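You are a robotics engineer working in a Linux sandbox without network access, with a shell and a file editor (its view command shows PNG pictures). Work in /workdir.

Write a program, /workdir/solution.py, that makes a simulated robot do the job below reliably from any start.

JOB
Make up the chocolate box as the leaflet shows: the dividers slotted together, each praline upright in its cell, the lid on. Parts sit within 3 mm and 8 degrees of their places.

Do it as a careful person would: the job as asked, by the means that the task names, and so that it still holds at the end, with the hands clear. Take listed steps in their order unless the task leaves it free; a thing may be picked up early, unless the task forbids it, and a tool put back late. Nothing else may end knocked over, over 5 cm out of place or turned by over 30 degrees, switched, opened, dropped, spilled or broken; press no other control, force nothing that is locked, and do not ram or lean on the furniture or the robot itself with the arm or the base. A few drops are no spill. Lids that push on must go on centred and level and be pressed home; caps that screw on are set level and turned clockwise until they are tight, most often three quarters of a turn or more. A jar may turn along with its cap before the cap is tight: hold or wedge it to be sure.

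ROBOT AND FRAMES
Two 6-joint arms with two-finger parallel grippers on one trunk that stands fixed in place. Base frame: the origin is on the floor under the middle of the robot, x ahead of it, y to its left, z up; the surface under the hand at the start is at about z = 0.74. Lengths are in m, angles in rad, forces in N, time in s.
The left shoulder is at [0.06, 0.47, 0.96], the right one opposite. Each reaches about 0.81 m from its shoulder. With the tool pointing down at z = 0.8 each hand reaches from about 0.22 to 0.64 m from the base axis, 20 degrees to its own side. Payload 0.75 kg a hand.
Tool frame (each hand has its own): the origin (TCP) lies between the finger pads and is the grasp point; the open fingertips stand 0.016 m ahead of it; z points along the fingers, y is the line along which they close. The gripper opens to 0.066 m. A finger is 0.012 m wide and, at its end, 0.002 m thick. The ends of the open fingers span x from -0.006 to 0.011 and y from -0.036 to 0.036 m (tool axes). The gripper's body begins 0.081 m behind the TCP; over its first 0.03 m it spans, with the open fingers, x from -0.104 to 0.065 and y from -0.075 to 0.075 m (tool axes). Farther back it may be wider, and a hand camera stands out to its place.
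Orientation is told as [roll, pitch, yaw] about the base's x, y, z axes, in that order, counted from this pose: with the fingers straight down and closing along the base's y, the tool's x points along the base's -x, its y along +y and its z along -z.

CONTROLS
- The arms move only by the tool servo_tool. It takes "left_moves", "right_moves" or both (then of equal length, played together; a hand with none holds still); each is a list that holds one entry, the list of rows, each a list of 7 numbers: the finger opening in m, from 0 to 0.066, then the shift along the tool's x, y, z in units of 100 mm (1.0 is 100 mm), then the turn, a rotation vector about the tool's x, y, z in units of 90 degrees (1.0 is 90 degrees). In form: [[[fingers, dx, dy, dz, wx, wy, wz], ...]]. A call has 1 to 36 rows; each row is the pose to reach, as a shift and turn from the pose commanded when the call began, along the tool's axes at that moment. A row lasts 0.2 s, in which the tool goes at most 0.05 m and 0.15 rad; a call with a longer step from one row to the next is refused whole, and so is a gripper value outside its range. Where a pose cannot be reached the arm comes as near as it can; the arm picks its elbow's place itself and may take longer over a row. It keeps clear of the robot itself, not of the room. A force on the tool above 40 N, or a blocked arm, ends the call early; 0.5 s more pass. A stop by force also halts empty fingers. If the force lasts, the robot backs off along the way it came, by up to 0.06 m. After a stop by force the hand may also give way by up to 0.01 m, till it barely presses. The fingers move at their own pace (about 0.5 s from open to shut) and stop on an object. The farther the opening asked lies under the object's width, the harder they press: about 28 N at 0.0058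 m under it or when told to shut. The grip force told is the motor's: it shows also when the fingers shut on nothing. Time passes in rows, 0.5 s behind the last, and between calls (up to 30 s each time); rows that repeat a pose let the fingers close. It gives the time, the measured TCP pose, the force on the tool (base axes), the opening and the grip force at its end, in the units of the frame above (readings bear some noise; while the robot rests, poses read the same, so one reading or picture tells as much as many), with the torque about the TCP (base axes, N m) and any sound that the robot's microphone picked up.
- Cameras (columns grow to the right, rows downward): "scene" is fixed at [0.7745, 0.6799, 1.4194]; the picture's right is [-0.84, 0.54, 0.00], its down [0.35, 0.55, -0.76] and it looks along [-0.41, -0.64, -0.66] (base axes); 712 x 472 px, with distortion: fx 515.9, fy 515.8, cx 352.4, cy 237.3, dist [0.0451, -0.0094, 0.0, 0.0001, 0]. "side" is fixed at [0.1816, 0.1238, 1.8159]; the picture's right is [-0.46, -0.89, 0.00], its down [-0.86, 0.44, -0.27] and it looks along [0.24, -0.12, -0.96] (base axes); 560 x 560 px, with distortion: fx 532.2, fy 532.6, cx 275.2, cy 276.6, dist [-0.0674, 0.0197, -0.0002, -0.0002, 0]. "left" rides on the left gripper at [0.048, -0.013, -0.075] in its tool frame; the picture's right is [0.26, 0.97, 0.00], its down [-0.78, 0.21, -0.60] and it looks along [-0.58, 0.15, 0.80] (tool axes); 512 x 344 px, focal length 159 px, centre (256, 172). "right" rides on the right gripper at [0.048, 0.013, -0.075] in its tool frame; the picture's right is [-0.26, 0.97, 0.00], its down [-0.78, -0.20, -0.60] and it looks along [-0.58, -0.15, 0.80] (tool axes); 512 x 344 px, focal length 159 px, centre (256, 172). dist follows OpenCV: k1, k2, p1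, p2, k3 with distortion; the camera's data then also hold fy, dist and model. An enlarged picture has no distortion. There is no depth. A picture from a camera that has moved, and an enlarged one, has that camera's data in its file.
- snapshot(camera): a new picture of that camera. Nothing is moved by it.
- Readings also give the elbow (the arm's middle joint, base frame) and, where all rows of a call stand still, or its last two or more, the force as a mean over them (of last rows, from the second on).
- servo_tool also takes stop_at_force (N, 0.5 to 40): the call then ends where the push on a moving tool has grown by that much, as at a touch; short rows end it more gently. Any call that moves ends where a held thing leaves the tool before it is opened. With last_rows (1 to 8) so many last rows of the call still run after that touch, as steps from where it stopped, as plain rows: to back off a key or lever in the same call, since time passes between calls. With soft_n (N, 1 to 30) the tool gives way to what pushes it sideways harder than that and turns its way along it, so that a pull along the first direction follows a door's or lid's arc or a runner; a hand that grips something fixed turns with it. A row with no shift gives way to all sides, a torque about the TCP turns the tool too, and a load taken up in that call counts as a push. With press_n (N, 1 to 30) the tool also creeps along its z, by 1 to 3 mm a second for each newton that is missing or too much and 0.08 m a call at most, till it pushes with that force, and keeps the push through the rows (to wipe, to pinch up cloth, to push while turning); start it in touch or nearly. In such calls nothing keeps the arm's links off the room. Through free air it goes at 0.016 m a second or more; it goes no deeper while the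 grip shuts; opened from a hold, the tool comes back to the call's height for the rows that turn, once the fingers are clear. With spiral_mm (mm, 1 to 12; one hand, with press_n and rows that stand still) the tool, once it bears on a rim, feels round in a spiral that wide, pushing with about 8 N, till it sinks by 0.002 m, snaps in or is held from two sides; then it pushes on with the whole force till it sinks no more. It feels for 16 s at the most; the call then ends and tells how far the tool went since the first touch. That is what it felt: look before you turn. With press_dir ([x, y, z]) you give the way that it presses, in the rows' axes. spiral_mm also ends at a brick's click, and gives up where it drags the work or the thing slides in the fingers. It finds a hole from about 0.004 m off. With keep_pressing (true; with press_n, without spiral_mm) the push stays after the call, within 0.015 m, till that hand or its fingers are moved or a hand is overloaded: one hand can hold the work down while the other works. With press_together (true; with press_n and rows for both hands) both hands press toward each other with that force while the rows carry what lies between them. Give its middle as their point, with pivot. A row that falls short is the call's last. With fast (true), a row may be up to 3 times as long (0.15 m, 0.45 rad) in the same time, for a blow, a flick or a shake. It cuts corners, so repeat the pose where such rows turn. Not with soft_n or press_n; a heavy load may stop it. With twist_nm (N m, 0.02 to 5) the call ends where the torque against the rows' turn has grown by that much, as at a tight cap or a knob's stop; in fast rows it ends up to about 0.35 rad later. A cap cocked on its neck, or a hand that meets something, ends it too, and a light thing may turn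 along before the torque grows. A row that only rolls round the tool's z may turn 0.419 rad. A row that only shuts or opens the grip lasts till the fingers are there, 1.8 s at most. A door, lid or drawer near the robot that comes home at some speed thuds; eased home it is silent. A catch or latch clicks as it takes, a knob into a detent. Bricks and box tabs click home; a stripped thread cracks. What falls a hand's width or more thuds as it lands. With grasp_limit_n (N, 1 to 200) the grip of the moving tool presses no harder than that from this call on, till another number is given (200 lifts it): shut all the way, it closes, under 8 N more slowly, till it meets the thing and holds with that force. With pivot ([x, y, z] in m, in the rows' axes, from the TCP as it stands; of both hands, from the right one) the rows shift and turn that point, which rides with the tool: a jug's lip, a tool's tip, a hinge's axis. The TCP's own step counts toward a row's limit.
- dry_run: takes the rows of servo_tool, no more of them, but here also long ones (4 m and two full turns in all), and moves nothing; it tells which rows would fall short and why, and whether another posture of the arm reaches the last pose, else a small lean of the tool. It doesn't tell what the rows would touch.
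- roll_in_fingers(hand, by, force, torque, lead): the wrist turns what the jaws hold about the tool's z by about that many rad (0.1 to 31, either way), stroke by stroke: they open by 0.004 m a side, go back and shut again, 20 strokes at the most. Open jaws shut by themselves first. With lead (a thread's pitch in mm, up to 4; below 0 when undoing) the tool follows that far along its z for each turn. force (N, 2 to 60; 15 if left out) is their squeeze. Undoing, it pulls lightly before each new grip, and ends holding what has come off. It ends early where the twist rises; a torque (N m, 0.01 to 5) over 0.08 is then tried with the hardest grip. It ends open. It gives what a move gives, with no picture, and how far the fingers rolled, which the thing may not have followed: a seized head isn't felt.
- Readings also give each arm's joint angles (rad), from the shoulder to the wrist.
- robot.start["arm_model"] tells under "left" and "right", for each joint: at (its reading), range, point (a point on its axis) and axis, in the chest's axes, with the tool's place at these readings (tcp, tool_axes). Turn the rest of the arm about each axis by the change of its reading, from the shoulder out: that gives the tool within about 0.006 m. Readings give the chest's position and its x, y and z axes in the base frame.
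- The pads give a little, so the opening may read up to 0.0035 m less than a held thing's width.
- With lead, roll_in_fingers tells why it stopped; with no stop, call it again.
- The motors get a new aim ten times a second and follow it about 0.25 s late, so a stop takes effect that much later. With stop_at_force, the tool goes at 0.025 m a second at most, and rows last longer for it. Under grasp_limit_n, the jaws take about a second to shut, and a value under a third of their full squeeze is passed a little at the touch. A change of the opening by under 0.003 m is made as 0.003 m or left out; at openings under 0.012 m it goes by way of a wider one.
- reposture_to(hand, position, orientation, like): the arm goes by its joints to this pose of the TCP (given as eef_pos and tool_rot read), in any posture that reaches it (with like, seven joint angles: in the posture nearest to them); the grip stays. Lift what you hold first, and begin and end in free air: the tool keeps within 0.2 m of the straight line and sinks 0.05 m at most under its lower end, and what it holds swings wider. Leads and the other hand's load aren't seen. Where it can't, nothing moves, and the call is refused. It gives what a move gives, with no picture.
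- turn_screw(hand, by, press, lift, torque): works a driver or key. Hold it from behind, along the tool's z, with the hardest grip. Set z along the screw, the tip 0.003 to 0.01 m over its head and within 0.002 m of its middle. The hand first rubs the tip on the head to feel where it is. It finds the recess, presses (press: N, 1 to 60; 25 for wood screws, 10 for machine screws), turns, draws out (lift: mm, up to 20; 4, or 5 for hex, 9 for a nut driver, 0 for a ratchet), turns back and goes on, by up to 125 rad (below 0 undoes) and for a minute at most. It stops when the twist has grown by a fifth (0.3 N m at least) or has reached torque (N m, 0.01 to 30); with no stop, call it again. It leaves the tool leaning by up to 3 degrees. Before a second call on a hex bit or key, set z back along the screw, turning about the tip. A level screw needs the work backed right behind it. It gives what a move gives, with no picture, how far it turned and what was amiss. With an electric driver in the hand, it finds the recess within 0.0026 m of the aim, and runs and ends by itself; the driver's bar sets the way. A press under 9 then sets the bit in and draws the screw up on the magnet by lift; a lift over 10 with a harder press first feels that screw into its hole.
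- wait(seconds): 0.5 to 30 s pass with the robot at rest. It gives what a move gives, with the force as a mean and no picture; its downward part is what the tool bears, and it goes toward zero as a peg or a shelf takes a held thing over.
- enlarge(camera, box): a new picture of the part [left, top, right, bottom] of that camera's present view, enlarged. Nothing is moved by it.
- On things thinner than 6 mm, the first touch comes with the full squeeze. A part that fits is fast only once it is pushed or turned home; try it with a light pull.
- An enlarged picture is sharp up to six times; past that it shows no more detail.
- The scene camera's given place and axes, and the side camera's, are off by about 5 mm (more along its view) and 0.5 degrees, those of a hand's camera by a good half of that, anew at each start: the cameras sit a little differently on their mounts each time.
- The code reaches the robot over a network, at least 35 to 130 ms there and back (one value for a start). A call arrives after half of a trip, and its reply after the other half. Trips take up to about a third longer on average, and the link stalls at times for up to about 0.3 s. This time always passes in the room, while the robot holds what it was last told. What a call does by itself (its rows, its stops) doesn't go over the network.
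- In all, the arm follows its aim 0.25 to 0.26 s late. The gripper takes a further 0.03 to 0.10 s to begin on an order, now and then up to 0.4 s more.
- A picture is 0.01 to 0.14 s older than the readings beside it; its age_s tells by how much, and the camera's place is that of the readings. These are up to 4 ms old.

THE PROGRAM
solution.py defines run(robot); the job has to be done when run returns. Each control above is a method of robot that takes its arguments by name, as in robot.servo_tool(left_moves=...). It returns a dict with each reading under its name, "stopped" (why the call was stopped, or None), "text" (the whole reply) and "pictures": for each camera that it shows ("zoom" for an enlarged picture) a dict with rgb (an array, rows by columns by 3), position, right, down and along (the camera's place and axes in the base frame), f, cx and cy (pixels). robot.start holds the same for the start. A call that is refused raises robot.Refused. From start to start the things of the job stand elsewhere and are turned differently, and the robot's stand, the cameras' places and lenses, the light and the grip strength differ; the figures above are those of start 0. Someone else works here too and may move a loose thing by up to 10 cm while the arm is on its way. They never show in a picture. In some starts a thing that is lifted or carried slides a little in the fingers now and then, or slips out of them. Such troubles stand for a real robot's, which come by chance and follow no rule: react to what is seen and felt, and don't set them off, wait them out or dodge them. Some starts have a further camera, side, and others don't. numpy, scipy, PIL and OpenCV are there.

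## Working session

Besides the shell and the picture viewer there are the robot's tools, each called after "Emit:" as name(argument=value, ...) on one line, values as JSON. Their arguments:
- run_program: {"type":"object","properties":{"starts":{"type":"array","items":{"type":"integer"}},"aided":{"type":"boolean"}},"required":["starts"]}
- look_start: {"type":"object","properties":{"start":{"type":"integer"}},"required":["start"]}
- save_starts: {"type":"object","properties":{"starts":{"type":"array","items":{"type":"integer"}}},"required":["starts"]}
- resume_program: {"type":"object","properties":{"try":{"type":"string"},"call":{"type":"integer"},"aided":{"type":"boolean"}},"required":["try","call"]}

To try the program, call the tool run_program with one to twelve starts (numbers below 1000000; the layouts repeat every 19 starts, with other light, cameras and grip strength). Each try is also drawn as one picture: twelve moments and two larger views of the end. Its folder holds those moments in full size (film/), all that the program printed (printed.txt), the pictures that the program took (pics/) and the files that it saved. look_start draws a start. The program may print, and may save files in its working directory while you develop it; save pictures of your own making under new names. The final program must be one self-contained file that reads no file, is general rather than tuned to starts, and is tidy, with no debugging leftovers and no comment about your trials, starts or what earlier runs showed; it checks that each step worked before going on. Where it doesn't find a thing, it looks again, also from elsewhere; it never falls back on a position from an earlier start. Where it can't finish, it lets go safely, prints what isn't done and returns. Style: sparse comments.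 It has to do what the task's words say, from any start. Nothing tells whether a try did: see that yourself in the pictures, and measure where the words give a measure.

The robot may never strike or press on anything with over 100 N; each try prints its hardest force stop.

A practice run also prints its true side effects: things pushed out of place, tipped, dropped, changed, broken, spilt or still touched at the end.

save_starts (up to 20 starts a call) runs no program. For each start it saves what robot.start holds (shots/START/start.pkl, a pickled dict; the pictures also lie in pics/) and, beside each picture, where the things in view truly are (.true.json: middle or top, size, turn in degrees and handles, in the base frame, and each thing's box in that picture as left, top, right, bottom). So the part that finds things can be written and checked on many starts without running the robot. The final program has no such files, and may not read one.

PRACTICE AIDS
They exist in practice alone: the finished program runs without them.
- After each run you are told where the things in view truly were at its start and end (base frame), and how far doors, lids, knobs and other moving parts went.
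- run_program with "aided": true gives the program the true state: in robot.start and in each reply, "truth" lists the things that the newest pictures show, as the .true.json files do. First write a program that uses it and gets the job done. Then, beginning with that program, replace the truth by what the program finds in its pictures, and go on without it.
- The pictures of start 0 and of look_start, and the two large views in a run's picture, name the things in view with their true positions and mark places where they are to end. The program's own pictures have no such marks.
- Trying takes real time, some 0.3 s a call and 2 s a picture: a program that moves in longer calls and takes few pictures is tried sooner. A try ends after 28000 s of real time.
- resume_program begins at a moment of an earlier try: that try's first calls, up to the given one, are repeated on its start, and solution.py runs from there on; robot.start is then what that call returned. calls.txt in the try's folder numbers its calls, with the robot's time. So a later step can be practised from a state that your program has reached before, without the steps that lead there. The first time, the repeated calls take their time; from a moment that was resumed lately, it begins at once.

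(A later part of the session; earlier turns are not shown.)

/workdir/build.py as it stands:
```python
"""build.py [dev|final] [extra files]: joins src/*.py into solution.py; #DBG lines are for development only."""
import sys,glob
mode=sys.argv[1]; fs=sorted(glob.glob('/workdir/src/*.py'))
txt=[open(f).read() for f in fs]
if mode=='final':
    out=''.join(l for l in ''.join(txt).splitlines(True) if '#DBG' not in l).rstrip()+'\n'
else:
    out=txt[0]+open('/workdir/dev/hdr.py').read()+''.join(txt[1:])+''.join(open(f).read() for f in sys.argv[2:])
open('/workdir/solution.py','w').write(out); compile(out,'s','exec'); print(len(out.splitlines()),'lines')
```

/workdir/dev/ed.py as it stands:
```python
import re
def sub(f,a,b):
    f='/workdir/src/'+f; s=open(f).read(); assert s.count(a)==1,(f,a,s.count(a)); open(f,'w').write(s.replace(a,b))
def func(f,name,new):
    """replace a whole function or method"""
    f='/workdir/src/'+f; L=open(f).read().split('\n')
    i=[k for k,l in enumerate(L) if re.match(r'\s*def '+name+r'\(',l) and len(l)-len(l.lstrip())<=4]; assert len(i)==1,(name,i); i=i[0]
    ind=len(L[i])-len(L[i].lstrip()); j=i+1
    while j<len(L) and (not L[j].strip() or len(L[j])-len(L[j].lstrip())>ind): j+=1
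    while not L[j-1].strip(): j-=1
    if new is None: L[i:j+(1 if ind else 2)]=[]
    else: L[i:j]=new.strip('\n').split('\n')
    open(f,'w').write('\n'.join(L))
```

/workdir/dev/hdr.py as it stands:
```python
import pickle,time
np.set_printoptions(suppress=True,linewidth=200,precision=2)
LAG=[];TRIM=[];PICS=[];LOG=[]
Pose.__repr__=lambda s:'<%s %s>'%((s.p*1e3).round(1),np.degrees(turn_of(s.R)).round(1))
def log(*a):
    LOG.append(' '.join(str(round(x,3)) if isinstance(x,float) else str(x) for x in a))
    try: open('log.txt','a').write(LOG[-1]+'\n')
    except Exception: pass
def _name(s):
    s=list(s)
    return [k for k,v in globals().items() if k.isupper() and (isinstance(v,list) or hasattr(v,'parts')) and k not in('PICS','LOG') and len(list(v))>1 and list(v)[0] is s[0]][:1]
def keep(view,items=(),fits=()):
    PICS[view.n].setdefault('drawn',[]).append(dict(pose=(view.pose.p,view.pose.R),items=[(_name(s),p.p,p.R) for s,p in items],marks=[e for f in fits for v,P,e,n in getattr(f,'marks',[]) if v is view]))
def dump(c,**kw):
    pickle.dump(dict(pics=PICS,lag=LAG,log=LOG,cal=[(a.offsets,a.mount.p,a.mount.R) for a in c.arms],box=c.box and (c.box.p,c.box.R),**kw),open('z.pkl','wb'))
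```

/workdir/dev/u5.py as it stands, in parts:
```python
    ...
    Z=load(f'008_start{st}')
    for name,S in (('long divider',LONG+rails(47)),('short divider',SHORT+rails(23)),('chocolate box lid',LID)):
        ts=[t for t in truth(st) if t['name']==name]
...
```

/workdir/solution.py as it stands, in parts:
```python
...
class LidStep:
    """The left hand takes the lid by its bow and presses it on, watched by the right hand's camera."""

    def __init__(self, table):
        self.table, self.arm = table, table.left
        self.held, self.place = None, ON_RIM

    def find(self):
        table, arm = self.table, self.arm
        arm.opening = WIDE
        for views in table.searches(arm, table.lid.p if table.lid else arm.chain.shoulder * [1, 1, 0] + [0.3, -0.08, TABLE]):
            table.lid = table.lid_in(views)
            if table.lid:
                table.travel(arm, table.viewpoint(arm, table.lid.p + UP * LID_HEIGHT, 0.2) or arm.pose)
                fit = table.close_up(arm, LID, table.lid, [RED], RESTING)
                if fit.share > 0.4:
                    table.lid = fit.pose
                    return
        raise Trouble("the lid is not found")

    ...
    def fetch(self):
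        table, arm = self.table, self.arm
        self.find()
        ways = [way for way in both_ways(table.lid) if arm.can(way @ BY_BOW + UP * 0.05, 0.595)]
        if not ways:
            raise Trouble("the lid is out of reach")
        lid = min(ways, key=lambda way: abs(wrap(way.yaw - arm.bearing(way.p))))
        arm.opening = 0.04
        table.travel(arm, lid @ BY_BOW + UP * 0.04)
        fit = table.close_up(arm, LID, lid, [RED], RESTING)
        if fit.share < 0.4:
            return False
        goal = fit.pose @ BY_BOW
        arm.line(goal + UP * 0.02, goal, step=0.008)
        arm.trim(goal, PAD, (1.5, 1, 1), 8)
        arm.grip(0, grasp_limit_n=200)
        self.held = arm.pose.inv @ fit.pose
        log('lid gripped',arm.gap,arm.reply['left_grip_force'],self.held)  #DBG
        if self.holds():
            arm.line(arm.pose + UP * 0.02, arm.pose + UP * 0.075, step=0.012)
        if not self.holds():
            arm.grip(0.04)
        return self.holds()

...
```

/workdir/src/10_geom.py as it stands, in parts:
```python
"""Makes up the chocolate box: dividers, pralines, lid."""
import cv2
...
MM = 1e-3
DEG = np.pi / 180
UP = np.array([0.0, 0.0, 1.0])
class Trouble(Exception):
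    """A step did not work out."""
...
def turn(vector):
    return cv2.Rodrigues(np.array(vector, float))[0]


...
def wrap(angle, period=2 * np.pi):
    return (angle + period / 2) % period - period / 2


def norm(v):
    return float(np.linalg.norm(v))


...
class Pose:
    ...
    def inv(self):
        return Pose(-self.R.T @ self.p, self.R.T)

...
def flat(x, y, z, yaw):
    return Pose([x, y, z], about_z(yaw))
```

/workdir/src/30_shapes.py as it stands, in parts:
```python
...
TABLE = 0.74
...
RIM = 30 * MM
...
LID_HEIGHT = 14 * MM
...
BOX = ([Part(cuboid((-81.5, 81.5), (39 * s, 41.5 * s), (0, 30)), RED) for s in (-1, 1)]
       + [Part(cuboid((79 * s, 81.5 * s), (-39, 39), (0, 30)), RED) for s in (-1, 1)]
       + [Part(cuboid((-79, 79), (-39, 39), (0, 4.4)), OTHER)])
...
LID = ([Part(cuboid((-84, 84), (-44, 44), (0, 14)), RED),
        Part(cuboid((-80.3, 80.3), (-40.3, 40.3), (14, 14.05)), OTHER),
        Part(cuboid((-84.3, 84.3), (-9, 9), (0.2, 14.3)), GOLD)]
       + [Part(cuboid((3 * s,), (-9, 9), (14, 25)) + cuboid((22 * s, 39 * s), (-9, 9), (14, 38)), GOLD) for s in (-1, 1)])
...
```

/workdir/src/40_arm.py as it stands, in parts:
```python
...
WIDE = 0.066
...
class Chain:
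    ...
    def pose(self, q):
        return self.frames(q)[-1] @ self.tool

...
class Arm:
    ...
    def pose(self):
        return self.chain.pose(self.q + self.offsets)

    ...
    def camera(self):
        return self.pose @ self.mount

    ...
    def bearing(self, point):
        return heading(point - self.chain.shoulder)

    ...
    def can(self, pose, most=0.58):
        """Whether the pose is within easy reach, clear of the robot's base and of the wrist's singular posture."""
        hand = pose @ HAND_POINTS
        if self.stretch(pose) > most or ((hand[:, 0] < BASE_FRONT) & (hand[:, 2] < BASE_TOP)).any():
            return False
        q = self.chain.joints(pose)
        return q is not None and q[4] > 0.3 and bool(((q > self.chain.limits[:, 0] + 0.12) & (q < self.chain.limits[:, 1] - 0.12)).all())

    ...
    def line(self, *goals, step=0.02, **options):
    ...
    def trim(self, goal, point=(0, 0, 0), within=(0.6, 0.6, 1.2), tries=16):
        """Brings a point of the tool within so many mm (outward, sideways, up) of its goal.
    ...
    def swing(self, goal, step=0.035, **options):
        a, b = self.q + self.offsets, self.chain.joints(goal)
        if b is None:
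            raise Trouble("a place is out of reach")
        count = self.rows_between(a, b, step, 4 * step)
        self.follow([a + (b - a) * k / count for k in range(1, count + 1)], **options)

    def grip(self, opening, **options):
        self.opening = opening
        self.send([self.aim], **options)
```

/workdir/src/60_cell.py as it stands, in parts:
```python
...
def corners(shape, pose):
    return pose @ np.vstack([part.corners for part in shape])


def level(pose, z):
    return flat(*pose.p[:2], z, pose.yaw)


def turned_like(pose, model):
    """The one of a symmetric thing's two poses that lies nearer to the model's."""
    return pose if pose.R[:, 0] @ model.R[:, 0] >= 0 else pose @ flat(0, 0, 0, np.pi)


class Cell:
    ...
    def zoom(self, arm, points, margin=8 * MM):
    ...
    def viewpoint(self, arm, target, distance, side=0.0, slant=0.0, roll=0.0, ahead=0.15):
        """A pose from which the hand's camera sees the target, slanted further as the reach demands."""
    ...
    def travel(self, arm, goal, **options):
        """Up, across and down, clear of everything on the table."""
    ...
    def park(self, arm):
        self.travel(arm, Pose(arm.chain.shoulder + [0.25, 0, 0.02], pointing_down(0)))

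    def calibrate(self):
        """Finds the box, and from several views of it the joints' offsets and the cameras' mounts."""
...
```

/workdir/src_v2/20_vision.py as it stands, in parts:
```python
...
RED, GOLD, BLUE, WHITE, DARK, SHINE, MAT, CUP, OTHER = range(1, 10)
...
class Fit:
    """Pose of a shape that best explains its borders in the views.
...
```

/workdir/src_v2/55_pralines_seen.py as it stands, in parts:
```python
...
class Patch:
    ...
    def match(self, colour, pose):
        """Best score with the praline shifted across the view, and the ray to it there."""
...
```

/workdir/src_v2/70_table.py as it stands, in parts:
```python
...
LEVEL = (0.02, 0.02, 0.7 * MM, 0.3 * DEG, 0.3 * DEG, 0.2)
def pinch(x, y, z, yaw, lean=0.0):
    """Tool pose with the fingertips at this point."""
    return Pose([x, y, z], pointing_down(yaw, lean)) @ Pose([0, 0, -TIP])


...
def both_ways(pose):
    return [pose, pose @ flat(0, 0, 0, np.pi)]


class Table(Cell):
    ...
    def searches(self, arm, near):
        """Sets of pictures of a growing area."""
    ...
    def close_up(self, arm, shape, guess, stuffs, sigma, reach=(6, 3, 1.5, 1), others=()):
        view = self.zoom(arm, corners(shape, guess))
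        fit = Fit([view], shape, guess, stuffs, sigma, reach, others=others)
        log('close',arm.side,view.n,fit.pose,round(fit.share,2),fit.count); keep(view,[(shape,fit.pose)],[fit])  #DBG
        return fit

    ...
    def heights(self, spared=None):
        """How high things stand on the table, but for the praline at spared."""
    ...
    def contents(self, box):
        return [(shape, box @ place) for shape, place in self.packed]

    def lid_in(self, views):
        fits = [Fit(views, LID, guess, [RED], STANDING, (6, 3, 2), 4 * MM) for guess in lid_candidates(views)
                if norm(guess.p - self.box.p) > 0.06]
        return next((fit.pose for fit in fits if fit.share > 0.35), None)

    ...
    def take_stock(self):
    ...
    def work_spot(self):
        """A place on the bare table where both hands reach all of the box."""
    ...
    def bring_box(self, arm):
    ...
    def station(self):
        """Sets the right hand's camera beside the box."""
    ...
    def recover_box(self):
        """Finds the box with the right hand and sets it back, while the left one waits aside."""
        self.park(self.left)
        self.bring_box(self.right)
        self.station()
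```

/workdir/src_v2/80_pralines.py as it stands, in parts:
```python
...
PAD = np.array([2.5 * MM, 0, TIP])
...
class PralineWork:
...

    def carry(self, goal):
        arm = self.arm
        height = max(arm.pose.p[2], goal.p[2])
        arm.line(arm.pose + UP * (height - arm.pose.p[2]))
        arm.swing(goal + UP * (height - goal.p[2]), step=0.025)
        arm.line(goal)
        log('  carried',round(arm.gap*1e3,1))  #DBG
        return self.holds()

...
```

View /workdir/v/a.png

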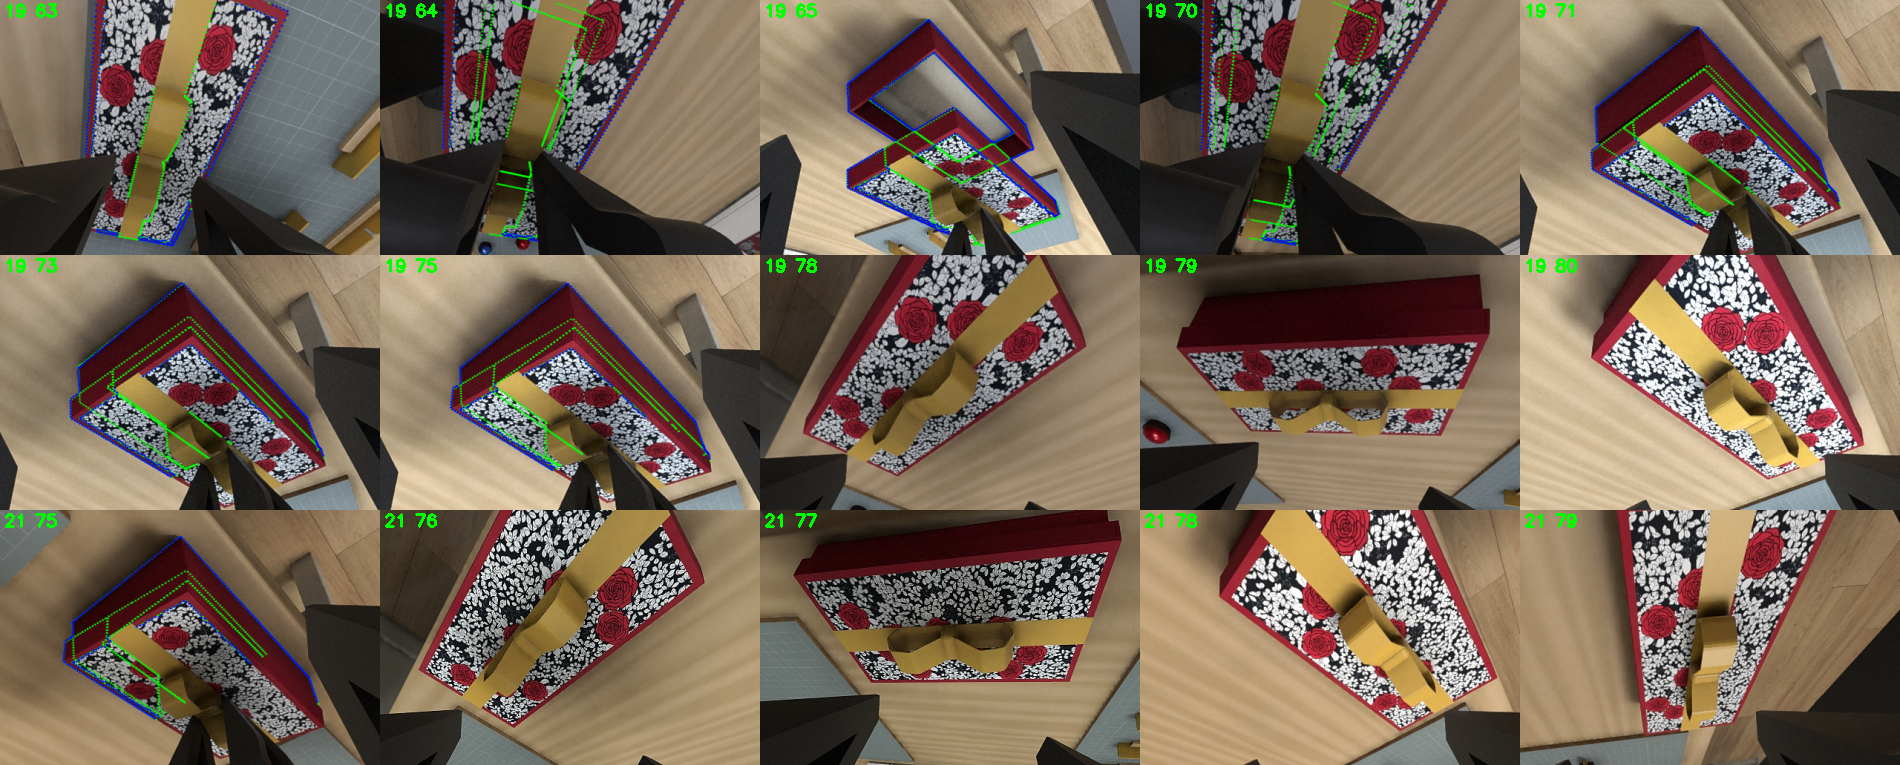

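```bash
cd /workdir && cat > src/85_lid.py <<'E'
# ---------------------------------------------------------------- the lid

LID_PLACE = flat(0, 0, 17.5 * MM, 0)
BY_BOW = pinch(2.5 * MM, 0, LID_HEIGHT + 2 * MM, 0)
RESTING = (0.02, 0.02, 3 * MM, 3 * DEG, 3 * DEG, 0.2)
BY_BOW_SIGMA = (4 * MM, 1 * MM, 3 * MM, 2 * DEG, 3 * DEG, 1 * DEG)


class LidStep:
    """The left hand takes the lid by its bow and presses it on, watched by the right hand's camera."""

    def __init__(self, table):
        self.table, self.arm = table, table.left
        self.held, self.way = None, Pose()

    def run(self):
        for _ in range(6):
            try:
                if (self.holds() or self.fetch()) and self.put_on() and self.inspect():
                    return
            except Stopped:
                continue
        raise Trouble("the lid could not be put on")

    def holds(self):
        return self.arm.opening == 0 and 0.01 < self.arm.gap < 0.024

    def find(self):
        table, arm = self.table, self.arm
        arm.opening = WIDE
        for views in table.searches(arm, table.lid.p if table.lid else arm.chain.shoulder * [1, 1, 0] + [0.3, -0.08, TABLE]):
            table.lid = table.lid_in(views)
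            if table.lid:
                table.travel(arm, table.viewpoint(arm, table.lid.p + UP * LID_HEIGHT, 0.2) or arm.pose)
                fit = table.close_up(arm, LID, table.lid, [RED], RESTING, (10, 6, 3, 1.5, 1))
                if fit.share > 0.5:
                    table.lid = fit.pose
                    return
        raise Trouble("the lid is not found")

    def fetch(self):
        table, arm = self.table, self.arm
        self.find()
        ways = [way for way in both_ways(table.lid) if arm.can(way @ BY_BOW + UP * 0.05, 0.6)]
        if not ways:
            raise Trouble("the lid is out of reach")
        lid = min(ways, key=lambda way: abs(wrap(way.yaw - arm.bearing(way.p))))
        arm.opening = 0.04
        table.travel(arm, lid @ BY_BOW + UP * 0.04)
        fit = table.close_up(arm, LID, lid, [RED], RESTING)
        if fit.share < 0.5:
            return False
        goal = fit.pose @ BY_BOW
        arm.line(goal + UP * 0.02, goal, step=0.008)
        arm.trim(goal, PAD, (1.5, 1, 1), 8)
        arm.grip(0, grasp_limit_n=200)
        self.held = arm.pose.inv @ fit.pose
        log('lid gripped',arm.gap,arm.reply['left_grip_force'],self.held)  #DBG
        if self.holds():
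            arm.line(arm.pose + UP * 0.02, arm.pose + UP * 0.07, step=0.012)
        return self.holds()

    def tool(self, depth, out=0.0, tilt=0.0):
        """Holds the lid's corner next to the arm so many mm under the rim and out from the box, lower than the rest by tilt mm."""
        box = self.table.box @ self.way
        x, y = np.where((box.inv @ self.arm.chain.shoulder)[:2] > 0, 1, -1)
        corner = np.array([83 * x, 43 * y, 0]) * MM
        lid = Pose(corner + np.array([out * x, out * y, -depth]) * MM + UP * RIM, turn([-y * tilt / 86, x * tilt / 166, 0])) @ Pose(-corner)
        return box @ lid @ self.held.inv

    def measure(self):
        """The lid in the hand, by the hand's own camera, and the box under it, by the other's."""
        table, arm = self.table, self.arm
        own = table.close_up(arm, LID, arm.pose @ self.held, [RED], BY_BOW_SIGMA, (10, 6, 3, 1.5, 1))
        if own.share > 0.5:
            self.held = arm.pose.inv @ own.pose
        lid = arm.pose @ self.held
        view = table.zoom(table.right, np.vstack([corners(BOX, table.box), corners(LID, lid)]))
        box = Fit([view], BOX, level(table.box, TABLE), [RED], LEVEL, (8, 4, 2, 1), others=[(LID, lid)] + table.contents(table.box))
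        seen = Fit([view], LID, lid, [RED], LEVEL, (6, 3, 2, 1), others=[(BOX, box.pose)])
        log('  measure',view.n,'held',self.held,round(own.share,2),'box',box.pose,round(box.share,2),box.count,'rel',box.pose.inv@turned_like(seen.pose,box.pose),round(seen.share,2),'kin',table.box.inv@turned_like(lid,table.box)); keep(view,[(BOX,box.pose),(LID,seen.pose)],[box,seen])  #DBG
        if box.share > 0.5 and seen.share > 0.4:
            table.box = level(lid @ seen.pose.inv @ box.pose, table.box.p[2])
        return box.share > 0.5

    def put_on(self):
        """Hooks one corner over the box, draws it snug, levels the lid and presses it home."""
        table, arm = self.table, self.arm
        table.station()
        self.way = min(both_ways(Pose()), key=lambda way: abs(wrap((table.box @ way).yaw - arm.bearing(table.box.p))))
        if not all(arm.can(self.tool(depth), 0.6) for depth in (-50, 0)):
            table.recover_box()
            return False
        arm.carry(self.tool(-50))
        if not self.measure():
            table.recover_box()
            return False
        for depth in (-14, -5):
            arm.line(self.tool(depth, 4, 8), step=0.008)
            arm.trim(self.tool(depth, 4, 8), self.held.p, (1.2, 1.2, 1.2), 6)
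            if not (self.measure() and self.holds()):
                return False
        arm.line(self.tool(5, 4, 8), step=0.003)
        arm.trim(self.tool(5, 4, 8), self.held.p, (2, 2, 1), 4)
        log('  hooked',self.tool(5,4,8).inv@arm.pose,arm.force)  #DBG
        arm.line(self.tool(5, -4, 8), self.tool(5, -6), self.tool(12.5, -6), step=0.002)
        log('  down',self.tool(12.5,-6).inv@arm.pose,arm.force); self.measure(); log(tr(table.robot.snapshot(camera='scene')))  #DBG
        return True

    def inspect(self):
        return True


E
cd dev && python3 - <<'E'
from ed import *
sub('40_arm.py','''    def grip(self, opening, **options):''','''    def carry(self, goal):
        """Across at the greater of the two heights."""
        height = max(self.pose.p[2], goal.p[2])
        self.line(self.pose + UP * (height - self.pose.p[2]))
        self.swing(goal + UP * (height - goal.p[2]), step=0.025)
        self.line(goal)

    def grip(self, opening, **options):''')
E
cat > /workdir/dev/x6.py <<'E'
def tr(r):
    return [(t['name'][-8:],t['centre'],t['yaw'],t['tilt']) for t in r.get('truth',[]) if t['name'] in('chocolate box','chocolate box lid')]
def run(robot):
    import traceback
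    c=Table(robot)
    try:
        c.tag='cal'; c.calibrate()
        c.tag='survey'; c.take_stock()
        c.spot=c.work_spot()
        c.tag='box'; c.bring_box(c.left); c.park(c.left); c.station()
        c.tag='lid'; s=LidStep(c); arm=c.left
        assert s.fetch()
        for k in range(4):
            assert s.put_on()
            if k==3:
                base=arm.pose
                for d in(4,8,12):
                    arm.line(base+UP*-d*MM,step=.003); log('press',d,base.inv@arm.pose,arm.force,arm.reply['text'][-100:],tr(robot.snapshot(camera='scene')))
                arm.line(base,step=.003)
            else:
                arm.line(arm.pose+UP*.02,arm.pose+UP*.06,step=.005); log('lifted',arm.force,tr(robot.snapshot(camera='scene')))
        arm.grip(0.034); log('open',tr(robot.snapshot(camera='scene'))); arm.line(arm.pose+UP*.04,step=.01); arm.opening=WIDE
        c.tag='end'; c.park(arm)
        v=c.zoom(c.right,np.vstack([corners(BOX,c.box),corners(LID,c.box@LID_PLACE)]),.02)
        fl=Fit([v],LID,c.box@LID_PLACE,[RED],RESTING,(10,6,3,2,1),others=[(BOX,c.box)])
        fb=Fit([v],BOX,level(fl.pose,TABLE),[RED],LEVEL,(4,2,1),others=[(LID,fl.pose)])
        keep(v,[(BOX,fb.pose),(LID,fl.pose)],[fb,fl]); log('final',v.n,fl.pose,fl.share,fb.pose.inv@fl.pose,fb.share,tr(robot.snapshot(camera='scene')))
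    except Exception: log(traceback.format_exc()); print(traceback.format_exc()[-200:])
    finally: dump(c)
E
cd /workdir && python3 build.py dev dev/x6.py
```

```text
1875 lines
```

Emit:
run_program(starts=[19,21,26], aided=true)

```text
start 19: the program ran to its end; ended at 179 s after 125 calls; force stops 0; side effects: none; picture: runs/019_start19/film.png
truly, at the start (base frame, m): chocolate box middle [0.457, 0.015, 0.755], turned -112.0 degrees; long divider middle [0.558, 0.287, 0.756], turned -102.0 degrees; short divider middle [0.507, 0.38, 0.756], turned -102.0 degrees; short divider middle [0.482, 0.263, 0.756], turned -102.0 degrees; short divider middle [0.416, 0.267, 0.756], turned -102.0 degrees; red praline middle [0.374, -0.179, 0.756], turned -118.0 degrees; gold praline middle [0.29, -0.151, 0.753], turned -178.0 degrees; blue praline middle [0.31, -0.217, 0.757], turned -153.0 degrees; white praline middle [0.507, -0.338, 0.756], turned 77.0 degrees; blue praline middle [0.583, -0.221, 0.757], turned -34.0 degrees; white praline middle [0.521, -0.279, 0.756], turned 93.0 degrees; gold praline middle [0.326, -0.328, 0.756], turned 179.0 degrees; red praline middle [0.418, -0.289, 0.756], turned 136.0 degrees; chocolate box lid middle [0.354, 0.351, 0.765], turned -102.0 degrees; chocolate box parts board middle [0.456, -0.265, 0.743], turned -77.0 degrees; chocolate box parts board middle [0.45, 0.331, 0.746], turned -102.0 degrees
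truly, at the end (base frame, m): chocolate box middle [0.307, 0.036, 0.755], turned -90.0 degrees; long divider middle [0.558, 0.287, 0.756], turned -102.0 degrees; short divider middle [0.507, 0.38, 0.756], turned -102.0 degrees; short divider middle [0.482, 0.263, 0.756], turned -102.0 degrees; short divider middle [0.416, 0.267, 0.756], turned -102.0 degrees; red praline middle [0.374, -0.179, 0.756], turned -118.0 degrees; gold praline middle [0.29, -0.151, 0.753], turned -178.0 degrees; blue praline middle [0.31, -0.217, 0.757], turned -153.0 degrees; white praline middle [0.507, -0.338, 0.756], turned 77.0 degrees; blue praline middle [0.583, -0.221, 0.757], turned -34.0 degrees; white praline middle [0.521, -0.279, 0.756], turned 93.0 degrees; gold praline middle [0.326, -0.328, 0.756], turned 179.0 degrees; red praline middle [0.418, -0.289, 0.756], turned 136.0 degrees; chocolate box lid middle [0.359, 0.35, 0.765], turned -102.0 degrees; chocolate box parts board middle [0.45, 0.331, 0.746], turned -102.0 degrees; chocolate box parts board middle [0.456, -0.265, 0.743], turned -77.0 degrees
pped(f"the {self.side} arm was stopped: {reason}")
<run_path>.Stopped: the left arm was stopped: stopped in row 7 (left hand): the held thing left the tool; the commanded pose is now the measured one

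start 21: the program ran to its end; ended at 237 s after 212 calls; force stops 0; side effects: none; picture: runs/019_start21/film.png
truly, at the start (base frame, m): chocolate box middle [0.465, 0.044, 0.755], turned -91.0 degrees; long divider middle [0.55, 0.292, 0.756], turned -90.0 degrees; short divider middle [0.48, 0.372, 0.756], turned -90.0 degrees; short divider middle [0.479, 0.252, 0.756], turned -90.0 degrees; short divider middle [0.414, 0.243, 0.756], turned -90.0 degrees; red praline middle [0.318, -0.335, 0.756], turned 123.0 degrees; gold praline middle [0.449, -0.388, 0.753], turned -113.0 degrees; blue praline middle [0.52, -0.281, 0.757], turned -40.0 degrees; white praline middle [0.332, -0.274, 0.756], turned 103.0 degrees; blue praline middle [0.396, -0.355, 0.757], turned -33.0 degrees; white praline middle [0.313, -0.232, 0.756], turned -174.0 degrees; gold praline middle [0.435, -0.196, 0.756], turned -34.0 degrees; red praline middle [0.586, -0.277, 0.756], turned 94.0 degrees; chocolate box lid middle [0.312, 0.249, 0.764], turned 93.0 degrees; chocolate box parts board middle [0.448, -0.24, 0.743], turned -90.0 degrees; chocolate box leaflet middle [0.722, -0.006, 0.873], turned -91.0 degrees
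truly, at the end (base frame, m): chocolate box middle [0.335, 0.015, 0.755], turned -89.0 degrees; long divider middle [0.55, 0.292, 0.756], turned -90.0 degrees; short divider middle [0.48, 0.372, 0.756], turned -90.0 degrees; short divider middle [0.479, 0.252, 0.756], turned -90.0 degrees; short divider middle [0.414, 0.243, 0.756], turned -90.0 degrees; red praline middle [0.318, -0.335, 0.756], turned 123.0 degrees; gold praline middle [0.449, -0.388, 0.753], turned -113.0 degrees; blue praline middle [0.52, -0.281, 0.757], turned -40.0 degrees; white praline middle [0.332, -0.274, 0.756], turned 103.0 degrees; blue praline middle [0.396, -0.355, 0.757], turned -33.0 degrees; white praline middle [0.313, -0.232, 0.756], turned -174.0 degrees; gold praline middle [0.435, -0.196, 0.756], turned -34.0 degrees; red praline middle [0.586, -0.277, 0.756], turned 94.0 degrees; chocolate box lid middle [0.334, 0.016, 0.776], turned 91.0 degrees; chocolate box parts board middle [0.448, -0.24, 0.743], turned -90.0 degrees; chocolate box parts board middle [0.435, 0.313, 0.746], turned -90.0 degrees
    ~~~~~~~~~^^^^^^^^^^^^^^^^^^^^^^^
  File "solution.py", line 525, in send
    raise Stopped(f"the {self.side} arm was stopped: {reason}")
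<run_path>.Stopped: the left arm was stopped: out of reach

start 26: the program ran to its end; ended at 241 s after 216 calls; force stops 0; side effects: none; picture: runs/019_start26/film.png
truly, at the start (base frame, m): chocolate box middle [0.497, 0.159, 0.755], turned -170.0 degrees; long divider middle [0.563, 0.4, 0.756], turned -89.0 degrees; short divider middle [0.492, 0.48, 0.756], turned -89.0 degrees; short divider middle [0.493, 0.36, 0.756], turned -89.0 degrees; short divider middle [0.428, 0.349, 0.756], turned -89.0 degrees; red praline middle [0.461, -0.217, 0.756], turned -42.0 degrees; gold praline middle [0.275, -0.088, 0.752], turned 93.0 degrees; blue praline middle [0.625, -0.021, 0.75], turned -8.0 degrees; white praline middle [0.558, -0.093, 0.756], turned 44.0 degrees; blue praline middle [0.404, -0.15, 0.757], turned -157.0 degrees; white praline middle [0.518, -0.24, 0.756], turned -8.0 degrees; gold praline middle [0.303, -0.133, 0.756], turned -149.0 degrees; red praline middle [0.486, -0.09, 0.756], turned -13.0 degrees; chocolate box lid middle [0.323, 0.502, 0.764], turned 88.0 degrees; chocolate box parts board middle [0.45, -0.163, 0.743], turned -87.0 degrees; chocolate box parts board middle [0.448, 0.419, 0.746], turned -89.0 degrees
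truly, at the end (base frame, m): chocolate box middle [0.384, 0.035, 0.755], turned 154.0 degrees; long divider middle [0.563, 0.4, 0.756], turned -89.0 degrees; short divider middle [0.492, 0.48, 0.756], turned -89.0 degrees; short divider middle [0.493, 0.36, 0.756], turned -89.0 degrees; short divider middle [0.428, 0.349, 0.756], turned -89.0 degrees; red praline middle [0.463, -0.232, 0.756], turned -42.0 degrees; gold praline middle [0.275, -0.088, 0.752], turned 93.0 degrees; blue praline middle [0.625, -0.021, 0.75], turned -8.0 degrees; white praline middle [0.561, -0.109, 0.756], turned 43.0 degrees; blue praline middle [0.408, -0.164, 0.757], turned -158.0 degrees; white praline middle [0.52, -0.256, 0.756], turned -8.0 degrees; gold praline middle [0.307, -0.147, 0.756], turned -150.0 degrees; red praline middle [0.49, -0.106, 0.756], turned -13.0 degrees; chocolate box lid middle [0.386, 0.039, 0.782], turned -25.0 degrees; chocolate box parts board middle [0.453, -0.179, 0.743], turned -88.0 degrees; chocolate box parts board middle [0.448, 0.419, 0.746], turned -89.0 degrees
```

```bash
cd /workdir && for s in 19 21 26; do echo == $s; sed -n '/lid gripped/,$p' runs/019_start$s/log.txt | cut -c1-260 | grep -v "^left\|^right\|^chest\|^t:\|^close\|File \|~~\|\^\^"; done
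```

```text
== 19
lid gripped 0.018 20.8 <[ 2.   0.4 30.7] [  -0.3 -179.9    0.2]>
STOP left stopped in row 7 (left hand): the held thing left the tool; the commanded pose is now the measured one [ 4.8 -1.2  0.7] t: 176.9

Traceback (most recent call last):
<run_path>.Stopped: the left arm was stopped: stopped in row 7 (left hand): the held thing left the tool; the commanded pose is now the measured one

== 21
lid gripped 0.018 32.9 <[ 4.  -0.5 31.4] [  -0.2 -179.7   -0.3]>
  measure 63 held <[ 4.1 -0.6 31.1] [  -0.1 -179.9   -0.6]> 0.9 box <[304.2  32.4 739.7] [-0.3 -0.4 90.2]> 0.94 302 rel <[-1.5  0.  82.4] [ 0.9  0.8 -0.1]> 0.86 kin <[ 0.9 -0.5 81.5] [0.4 0.3 0.1]>
     trim 1 True [ 0.7  0.7  1.  -0.4]
  measure 65 held <[ 4.2 -0.8 31.1] [  -0.2 -179.8   -0.5]> 0.9 box <[304.   32.4 740.1] [ 0.  -0.2 90.2]> 0.92 201 rel <[ 6.7  4.3 50.8] [-4.7  2.9  0.7]> 0.85 kin <[ 4.5  5.5 51. ] [-4.8  2.6  0.5]>
     trim 2 True [-0.3 -0.5  0.7  0. ]
  measure 67 held <[ 4.5 -0.5 31. ] [  -0.2 -179.9   -0.3]> 0.89 box <[303.8  32.3 740.1] [ 0.1 -0.2 90.2]> 0.95 182 rel <[ 4.6  3.3 42. ] [-4.8  3.1 -0. ]> 0.8 kin <[ 4.4  3.5 42.4] [-5.   2.8 -0. ]>
     trim 0 True [ 1.2 -0.5  0.5  0.1]
  hooked <[ 1.3 -0.1  0.4] [ 0.2 -0.1  0. ]> [ 0.7 -1.7  3. ]
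  down <[-0.2  0.9 -1.9] [-0.2 -0.4  0.1]> [ 0.3 -0.4  6.5]
  measure 69 held <[ 3.8 -0.7 31.1] [  -0.1 -179.9   -0.7]> 0.89 box <[311.4  25.9 740.1] [ 0.  -0.1 90.2]> 0.99 134 rel <[-0.   0.6 19. ] [0.1 0.4 0.1]> 0.8 kin <[-7.  -6.8 19.3] [ 0.   0.3 -0.1]>
[('late box', [0.316, 0.024, 0.755], -90.0, 0), (' box lid', [0.316, 0.025, 0.776], 90.0, 0)]
lifted [ 1.4 -1.6 -7.2] [('late box', [0.317, 0.024, 0.755], -90.0, 0), (' box lid', [0.317, 0.025, 0.837], 90.0, 1)]
  measure 71 held <[ 4.2 -0.4 30.9] [  -0.2 -179.8   -0.6]> 0.88 box <[312.3  25.8 739.3] [-0.3 -0.4 90.4]> 0.92 293 rel <[-1.4  0.5 81.3] [ 0.4  0.3 -0.8]> 0.84 kin <[ 0.2 -0.5 80. ] [-0.2 -0.1 -0.3]>
     trim 1 True [0.6 0.  0.1 0. ]
  measure 73 held <[ 4.2 -0.7 31. ] [  -0.3 -179.7   -0.4]> 0.88 box <[312.2  25.7 739.9] [ 0.1 -0.2 90.5]> 0.86 197 rel <[ 6.8  3.5 51.5] [-4.9  3.   0.3]> 0.78 kin <[ 4.7  4.9 51.8] [-5.2  2.8  0. ]>
     trim 0 True [-0.7  0.3  1.   0. ]
  measure 75 held <[ 4.4 -0.6 31.3] [  -0.3 -179.7   -0.4]> 0.92 box <[312.2  25.8 739.9] [ 0.1 -0.2 90.5]> 0.95 177 rel <[ 3.8  3.9 41.5] [-5.  3. -0.]> 0.81 kin <[ 3.6  4.2 41.7] [-5.2  2.7 -0. ]>
     trim 0 True [-0.3 -0.   0.3  0. ]
  hooked <[-0.4  0.1  0.4] [-0.1  0.2  0.1]> [ 0.7 -1.4  3.7]
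  down <[-1.1  0.2 -1.4] [-0.2 -0.5  0.1]> [ 1.8 -4.5  5.3]
  measure 77 held <[ 4.4 -0.6 31. ] [  -0.2 -179.7   -0.8]> 0.89 box <[318.8  19.1 740. ] [-0.  -0.  90.3]> 1.0 138 rel <[-0.4  0.5 19.1] [0.1 0.5 0.2]> 0.8 kin <[-7.3 -6.3 19.2] [ 0.1  0.4 -0.1]>
[('late box', [0.323, 0.018, 0.755], -90.0, 0), (' box lid', [0.323, 0.018, 0.776], 90.0, 0)]
lifted [ 2.4 -2.8 -6.9] [('late box', [0.323, 0.019, 0.755], -90.0, 0), (' box lid', [0.324, 0.018, 0.837], 90.0, 0)]
  measure 79 held <[ 4.7 -1.  31.1] [  -0.1 -179.6   -1.3]> 0.86 box <[318.5  20.9 739.8] [-0.3 -0.4 90.3]> 0.95 289 rel <[-2.7 -0.3 81.3] [ 0.6  0.3 -0.4]> 0.84 kin <[ 0.4 -0.1 80.3] [ 0.3 -0.1 -0.1]>
     trim 1 True [-0.3  0.7 -0.8  0.2]
  measure 81 held <[ 4.3 -0.8 31.2] [  -0.1 -179.6   -0.7]> 0.91 box <[318.3  20.8 740.2] [ 0.  -0.2 90.3]> 0.87 193 rel <[ 5.8  3.8 52.7] [-5.8  3.5  0.1]> 0.76 kin <[ 3.2  4.7 52.8] [-6.   3.3 -0.1]>
     trim 1 True [-0.9 -0.2 -0.5  0.1]
  measure 83 held <[ 4.4 -0.6 30.8] [  -0.1 -179.6   -0.9]> 0.89 box <[318.2  20.8 740.2] [ 0.  -0.2 90.3]> 0.94 179 rel <[ 3.5  3.5 43.8] [-5.3  3.7 -0.1]> 0.82 kin <[ 3.6  3.6 43.9] [-5.3  3.5 -0.1]>
     trim 0 True [1.  0.2 0.7 0.1]
  hooked <[ 0.7 -0.8  0.6] [-0.1  0.2  0.1]> [-5.4 10.4  2.1]
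  down <[ 0.3  1.3 -1.6] [ 0.  -0.  -0.1]> [-3.5  6.2  6.6]
  measure 85 held <[ 4.1 -0.7 31.1] [  -0.2 -179.6   -0.7]> 0.9 box <[326.1  15.3 740.1] [ 0.  -0.1 90.5]> 1.0 137 rel <[-0.4  0.5 18.5] [-0.   0.3  0. ]> 0.83 kin <[-6.  -7.1 18.8] [-0.1 -0.   0.2]>
[('late box', [0.33, 0.014, 0.755], -90.0, 0), (' box lid', [0.33, 0.014, 0.776], 90.0, 0)]
lifted [ 0.2 -1.3 -6.6] [('late box', [0.33, 0.014, 0.755], -89.0, 0), (' box lid', [0.33, 0.014, 0.834], 91.0, 0)]
  measure 87 held <[ 4.7 -0.8 30.9] [  -0.1 -179.6   -0.7]> 0.89 box <[326.2  15.6 739.5] [-0.3 -0.4 90.6]> 0.92 277 rel <[-0.1 -0.1 79.6] [ 0.7  0.2 -0.2]> 0.82 kin <[ 1.7 -0.4 78.7] [ 0.1 -0.3  0.2]>
     trim 0 True [ 1.1 -1.1  0.3  0.1]
  measure 89 held <[ 4.4 -0.6 31.2] [  -0.2 -179.6   -0.7]> 0.89 box <[326.   15.5 739.8] [-0.2 -0.3 90.6]> 0.82 209 rel <[ 6.8  2.9 51.9] [-4.5  2.8  0.2]> 0.72 kin <[ 5.4  3.7 51.5] [-5.   2.6 -0.1]>
     trim 2 True [-0.3  0.5  1.1 -0.2]
  measure 91 held <[ 4.2 -0.6 31.1] [  -0.1 -179.6   -0.6]> 0.88 box <[325.9  15.4 740. ] [ 0.1 -0.1 90.6]> 0.95 176 rel <[ 4.8  3.6 41.8] [-5.5  3.3  0.2]> 0.81 kin <[ 3.6  4.6 42. ] [-5.6  3.1  0.2]>
     trim 0 True [-1.3 -1.3  0.3 -0.1]
  hooked <[-0.3  1.6  0.5] [-0.2 -0.2 -0.1]> [-5.7 11.7  0.6]
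  down <[ 1.2  0.7 -1.5] [ 0.  -0.  -0.1]> [ 0.7 -1.3  4.2]
  measure 93 held <[ 4.4 -0.4 31. ] [  -0.2 -179.5   -0.5]> 0.89 box <[333.6  10.8 740.2] [ 0.  -0.  90.8]> 0.99 137 rel <[ 0.1  1.  18.5] [ 0.1  0.2 -0. ]> 0.83 kin <[-4.7 -6.7 19.1] [ 0.  -0.1  0.2]>
[('late box', [0.338, 0.009, 0.755], -89.0, 0), (' box lid', [0.338, 0.01, 0.776], 91.0, 0)]
press 4 <[-0.1  0.1  0.5] [ 0. -0.  0.]> [-5.5 10.2  7.3] on: [-0.0002, 0.0001, 0.9602]
press 8 <[-1.2  1.2  0.7] [-0.2 -0.3 -0. ]> [-0.1  0.9 14.4] .0003, 0.0002, 0.9602]
press 12 <[-1.6  1.3  1.2] [-0.3 -0.6  0. ]> [ 0.2 -1.  19.8] .0004, 0.0002, 0.9602]
STOP left None [ 3.9 -6.7 -0.2] t: 235.6
Traceback (most recent call last):
<run_path>.Stopped: the left arm was stopped: out of reach

== 26
lid gripped 0.018 32.8 <[ 3.3 -0.2 31.4] [   0.6 -179.8    0.1]>
  measure 61 held <[ 5.  -0.  31.5] [   0.5 -179.8   -1.3]> 0.95 box <[358.2  68.7 739.9] [ -0.5   0.1 -29.9]> 0.97 364 rel <[-1.  -1.1 79.5] [ 0.2  0.1 -0.4]> 0.7 kin <[-1.1 -0.  79.4] [-0.9 -0.  -0.2]>
     trim 1 True [-0.3  0.9  0.3 -0.2]
  measure 63 held <[ 4.9 -0.  31.4] [   0.4 -179.8   -1.5]> 0.94 box <[358.4  69.3 740.6] [  0.6   0.  -29.7]> 0.9 230 rel <[-5.6 -3.1 54.2] [-5.7 -3.3 -0.2]> 0.79 kin <[-4.1  3.4 51.7] [-5.6 -2.9  0.2]>
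     trim 0 True [1.2 0.  0.9 0.1]
  measure 65 held <[ 5.4  0.2 31.5] [   0.5 -179.8   -1.2]> 0.95 box <[358.4  69.2 740.5] [  0.2  -0.1 -30. ]> 0.89 217 rel <[-5.3  6.1 43.6] [-4.6 -2.7  0.3]> 0.69 kin <[-5.8  5.  42. ] [-5.1 -2.6 -0.2]>
     trim 0 True [ 0.6 -1.3  0.8 -0.3]
  hooked <[0.1 1.4 0.7] [-0.3 -0.  -0.3]> [-1.4  1.4  3.8]
  down <[ -4.8   0.3 -11.1] [ 0.7 -1.   0.5]> [-2.3  4.7 15.7]
  measure 67 held <[ 5.6 -0.9 31. ] [   0.4 -178.8   -5.4]> 0.93 box <[364.   60.7 740.1] [ -0.   -0.  -30.4]> 0.73 83 rel <[ 2.9  1.8 28.7] [-3.1  0.   0. ]> 0.89 kin <[11.1 -7.3 29. ] [-3.4 -0.  -0.5]>
[('late box', [0.365, 0.061, 0.755], 150.0, 0), (' box lid', [0.368, 0.063, 0.786], -30.0, 3)]
lifted [ 1.7 -1.9 -6.5] [('late box', [0.365, 0.061, 0.755], 150.0, 0), (' box lid', [0.366, 0.062, 0.845], -30.0, 3)]
  measure 69 held <[ 5.5 -0.9 30.9] [   0.5 -178.7   -5.9]> 0.95 box <[365.6  59.  739.9] [ -0.5   0.1 -30.4]> 0.97 353 rel <[-3.2 -0.5 79. ] [ 1.   0.3 -0.4]> 0.88 kin <[-0.7 -0.2 79.2] [-0.2  0.3 -0.2]>
     trim 0 True [ 1.   0.7 -0.3 -0.2]
  measure 71 held <[ 5.6 -1.2 30.8] [   0.5 -178.7   -5.8]> 0.94 box <[365.8  59.5 740.7] [  0.5   0.  -30.2]> 0.96 236 rel <[-6.7 -2.6 54.6] [-5.4 -3.  -0.1]> 0.86 kin <[-5.4  3.8 52.4] [-5.3 -2.7  0.3]>
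     trim 2 True [-0.1  0.1 -0.4 -0. ]
  measure 73 held <[ 5.7 -1.  30.6] [   0.4 -178.8   -5.7]> 0.93 box <[365.8  59.4 740.6] [  0.2  -0.2 -30.5]> 0.91 219 rel <[-3.   9.6 42.9] [-5.  -2.8  0.6]> 0.7 kin <[-4.2  4.4 43.6] [-5.6 -2.9  0.1]>
     trim 0 True [ 0.4 -1.3  0.5 -0.1]
  hooked <[-0.1  1.3  0.4] [-0.  -0.1 -0.1]> [-5.5  6.2  3.3]
  down <[ -5.    1.2 -13.6] [ 0.5 -1.1  0.2]> [-7.9 12.3 17.7]
  measure 75 held <[ 5.9 -1.3 30.8] [   0.1 -177.7   -6.1]> 0.94 box <[367.7  51.  739.8] [  0.    0.  -27.6]> 0.65 80 rel <[ 5.3 -0.1 31.2] [-0.3  0.1 -2.9]> 0.86 kin <[11.1 -6.2 31. ] [-0.7 -0.  -0.1]>
[('late box', [0.371, 0.05, 0.755], 152.0, 0), (' box lid', [0.372, 0.05, 0.788], -30.0, 0)]
lifted [ 1.7 -2.3 -7.1] [('late box', [0.371, 0.05, 0.755], 152.0, 0), (' box lid', [0.369, 0.049, 0.847], -31.0, 0)]
  measure 77 held <[ 6.2 -1.  30.8] [   0.1 -177.8   -5.9]> 0.94 box <[371.5  47.6 740.1] [ -0.5   0.1 -27.6]> 0.94 350 rel <[-6.3  0.5 76.9] [ 1.3  0.2 -0.3]> 0.85 kin <[-1.6  1.  77.4] [ 0.2  0.1 -0.1]>
     trim 0 True [-0.9  0.1 -0.9 -0.1]
  measure 79 held <[ 6.1 -1.  30.7] [   0.  -177.7   -5.7]> 0.95 box <[371.7  48.2 740.7] [  0.5  -0.  -27.5]> 0.93 232 rel <[-5.4 -1.7 55.1] [-5.  -3.  -0.1]> 0.84 kin <[-3.4  3.9 53. ] [-4.9 -2.7  0.2]>
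     trim 3 True [-0.1  0.9  1.1 -0. ]
  measure 81 held <[ 5.9 -1.1 30.7] [  -0.  -177.7   -5.4]> 0.94 box <[372.   48.3 740.6] [  0.2  -0.2 -27.7]> 0.88 205 rel <[-2.6  8.2 41.4] [-4.8 -2.8  0.6]> 0.69 kin <[-4.3  3.3 42. ] [-5.2 -3.   0. ]>
     trim 0 True [ 1.2  0.3  0.7 -0.1]
  hooked <[1.2 0.1 0.6] [-0.2  0.1 -0. ]> [-2.1  1.7  5.1]
  down <[-2.2  3.2 -4.5] [-0.1 -0.4 -0.7]> [-0.2  0.9 11.2]
  measure 83 held <[ 6.5 -0.6 30.9] [  -1.2 -176.    -3.7]> 0.94 box <[378.1  44.3 739.9] [  0.   -0.  -26.1]> 0.92 91 rel <[ 0.7 -2.  21.7] [ 1.6  1.3 -0.1]> 0.89 kin <[ 7.7 -2.5 22.1] [1.2 1.3 1.6]>
[('late box', [0.377, 0.045, 0.755], 154.0, 1), (' box lid', [0.378, 0.043, 0.779], -26.0, 2)]
lifted [ 1.3 -2.4 -6.9] [('late box', [0.377, 0.046, 0.755], 154.0, 0), (' box lid', [0.374, 0.041, 0.839], -27.0, 2)]
  measure 85 held <[ 6.5 -0.5 30.3] [  -1.  -176.2   -3.3]> 0.92 box <[377.4  43.9 740.1] [ -0.5   0.1 -26.5]> 0.98 354 rel <[-0.5 -0.3 81.7] [1.1 0.1 0.1]> 0.79 kin <[-0.2  0.6 81.9] [-0.   0.  -0.2]>
     trim 0 True [ 0.3 -1.2  0.  -0.1]
  measure 87 held <[ 6.8 -0.6 30.9] [  -0.9 -176.3   -3.3]> 0.94 box <[377.7  44.5 740.7] [  0.4  -0.1 -26.5]> 0.93 234 rel <[-5.8  0.3 52.7] [-5.2 -2.7  0.2]> 0.75 kin <[-4.2  5.4 51.4] [-5.3 -2.7  0.1]>
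     trim 1 True [-0.5 -0.7  0.3 -0. ]
  measure 89 held <[ 6.4 -0.5 30.3] [  -0.9 -176.2   -3.4]> 0.93 box <[377.6  44.4 740.6] [  0.2  -0.2 -26.6]> 0.9 215 rel <[-2.7  5.2 44.8] [-5.  -2.9  0.2]> 0.71 kin <[-3.1  4.9 43.3] [-5.6 -3.  -0. ]>
     trim 0 True [-1.7 -1.2  0.1 -0.1]
  hooked <[-1.8  0.5  0.3] [ 0.2 -0.3 -0.1]> [-1.1  2.9  5.4]
  down <[ -6.1   2.5 -12. ] [ 0.6 -0.9 -0.8]> [-1.8  5.3 17.4]
  measure 91 held <[ 7.  -0.8 30.3] [  -0.3 -175.2   -6. ]> 0.94 box <[384.6  35.6 740.1] [  0.   -0.  -24.7]> 0.48 80 rel <[ 3.1  3.5 29.6] [-2.1  0.1 -1.6]> 0.77 kin <[11.3 -4.7 29.8] [-2.4 -0.   0.3]>
[('late box', [0.386, 0.035, 0.756], 155.0, 2), (' box lid', [0.389, 0.04, 0.787], -26.0, 2)]
press 4 <[-0.2 -0.3  0.1] [ 0.1 -0.1 -0.2]> [-0.9  4.1 13.9] -0.0001, -0.0, 0.9599]
press 8 <[-0.6 -0.5  0.4] [ 0.2 -0.2 -0.1]> [-8.4 13.4 17.9] -0.0002, -0.0, 0.9599]
press 12 <[-2.4 -1.4  0.9] [ 0.4 -0.6  0.2]> [-0.3  3.1 21.2] -0.0002, -0.0, 0.9599]
open [('late box', [0.384, 0.035, 0.755], 154.0, 0), (' box lid', [0.386, 0.039, 0.782], -25.0, 9)]
final 92 <[388.8  48.4 754.4] [ -7.5   1.6 -25.7]> 0.443 <[-1.   7.3 14.5] [-7.6 -0.1 -0.3]> 0.134 [('late box', [0.384, 0.035, 0.755], 154.0, 0), (' box lid', [0.386, 0.039, 0.782], -25.0, 9)]
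```

```bash
cd /workdir && python3 - <<'E'
import glob,re
import numpy as np
for f in sorted(glob.glob('runs/0*/log.txt')):
    out=[];p=None
    for l in open(f):
        m=re.match(r'pinched (\S+) <\[(.*?)\] \[(.*?)\]',l)
        if m: p=np.array(m[2].split(),float); continue
        m=re.match(r'\s*fit: hand <\[(.*?)\] \[(.*?)\]',l)
        if m and p is not None: d=np.array(m[1].split(),float)-p; out.append('%.1f/%.1f'%(d[0],d[2])); p=None
        m=re.match(r'\s*in hand \d+ \[(.*?)\] \[(.*?)\]',l)
        if m: d=np.array(m[2].split(),float)-np.array(m[1].split(),float); out.append('p%.1f'%np.linalg.norm(d[[0,2]]))
        if 'STOP' in l: out.append('STOP:'+l[5:60])
    if out: print(f[5:16],' '.join(out))
E
grep -h "left the tool" runs/*/calls.txt runs/*/printed.txt | head
```

```text
015_start19 0.3/-1.7 -0.4/-0.3 -1.6/2.5 0.8/0.5 0.9/-3.9
015_start23 1.1/-1.8 -0.4/-1.2 -1.4/1.2 -0.2/42.4 -1.7/53.2
015_start25 0.4/-1.4 -2.0/0.0 0.5/46.3 0.2/-0.2 -1.9/-0.2 -2.0/-0.7
015_start31 2.4/-1.2 2.0/0.1 0.4/-0.2 0.1/-0.1 -0.5/0.0
015_start39 3.3/1.1 -1.0/-0.1 -0.5/0.1 0.1/0.9 7.2/-1.1
015_start40 0.5/-2.0 -0.4/-0.5 -1.2/0.3 0.1/-0.5
016_start19 STOP:left stopped in row 5 (left hand): the held thing left  -0.2/-1.8 -1.1/-1.0 0.8/-1.1 0.8/-4.4 p1.1 p1.4 p1.6 p0.4 p1.1 p0.9 p0.9 p0.3
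016_start22 2.2/-0.6 2.6/-0.7 2.8/0.1 3.2/-0.3 p0.7 p0.2 p0.8 p1.0 p2.2
016_start23 0.4/-1.9 -0.1/-0.2 -0.1/0.4 0.4/-0.2 p1.2 p0.4 p0.4
016_start25 1.0/-0.4 -2.3/0.3 -1.9/-0.2 -2.2/-0.3 p1.3 p1.9
016_start26 1.4/0.6 0.3/0.1 -0.9/0.9 -1.5/1.5 p0.9 p1.2 p0.9 p0.4 STOP:right stopped in row 1 (right hand): the arm was blocke
016_start31 2.0/-1.0 2.1/-0.4 2.1/-0.1 STOP:left stopped in row 1 (left hand): the force on the too 1.6/0.6 p1.7 p0.9 p0.7 p0.2 p0.4
017_start19 STOP:right stopped in row 12 (right hand): the force on the  STOP:right stopped in row 12 (right hand): the force on the  STOP:right stopped in row 13 (right hand): the force on the 
019_start19 STOP:left stopped in row 7 (left hand): the held thing left 
019_start21 STOP:left None [ 3.9 -6.7 -0.2] t: 235.6

<run_path>.Stopped: the left arm was stopped: stopped in row 7 (left hand): the held thing left the tool; the commanded pose is now the measured one
```

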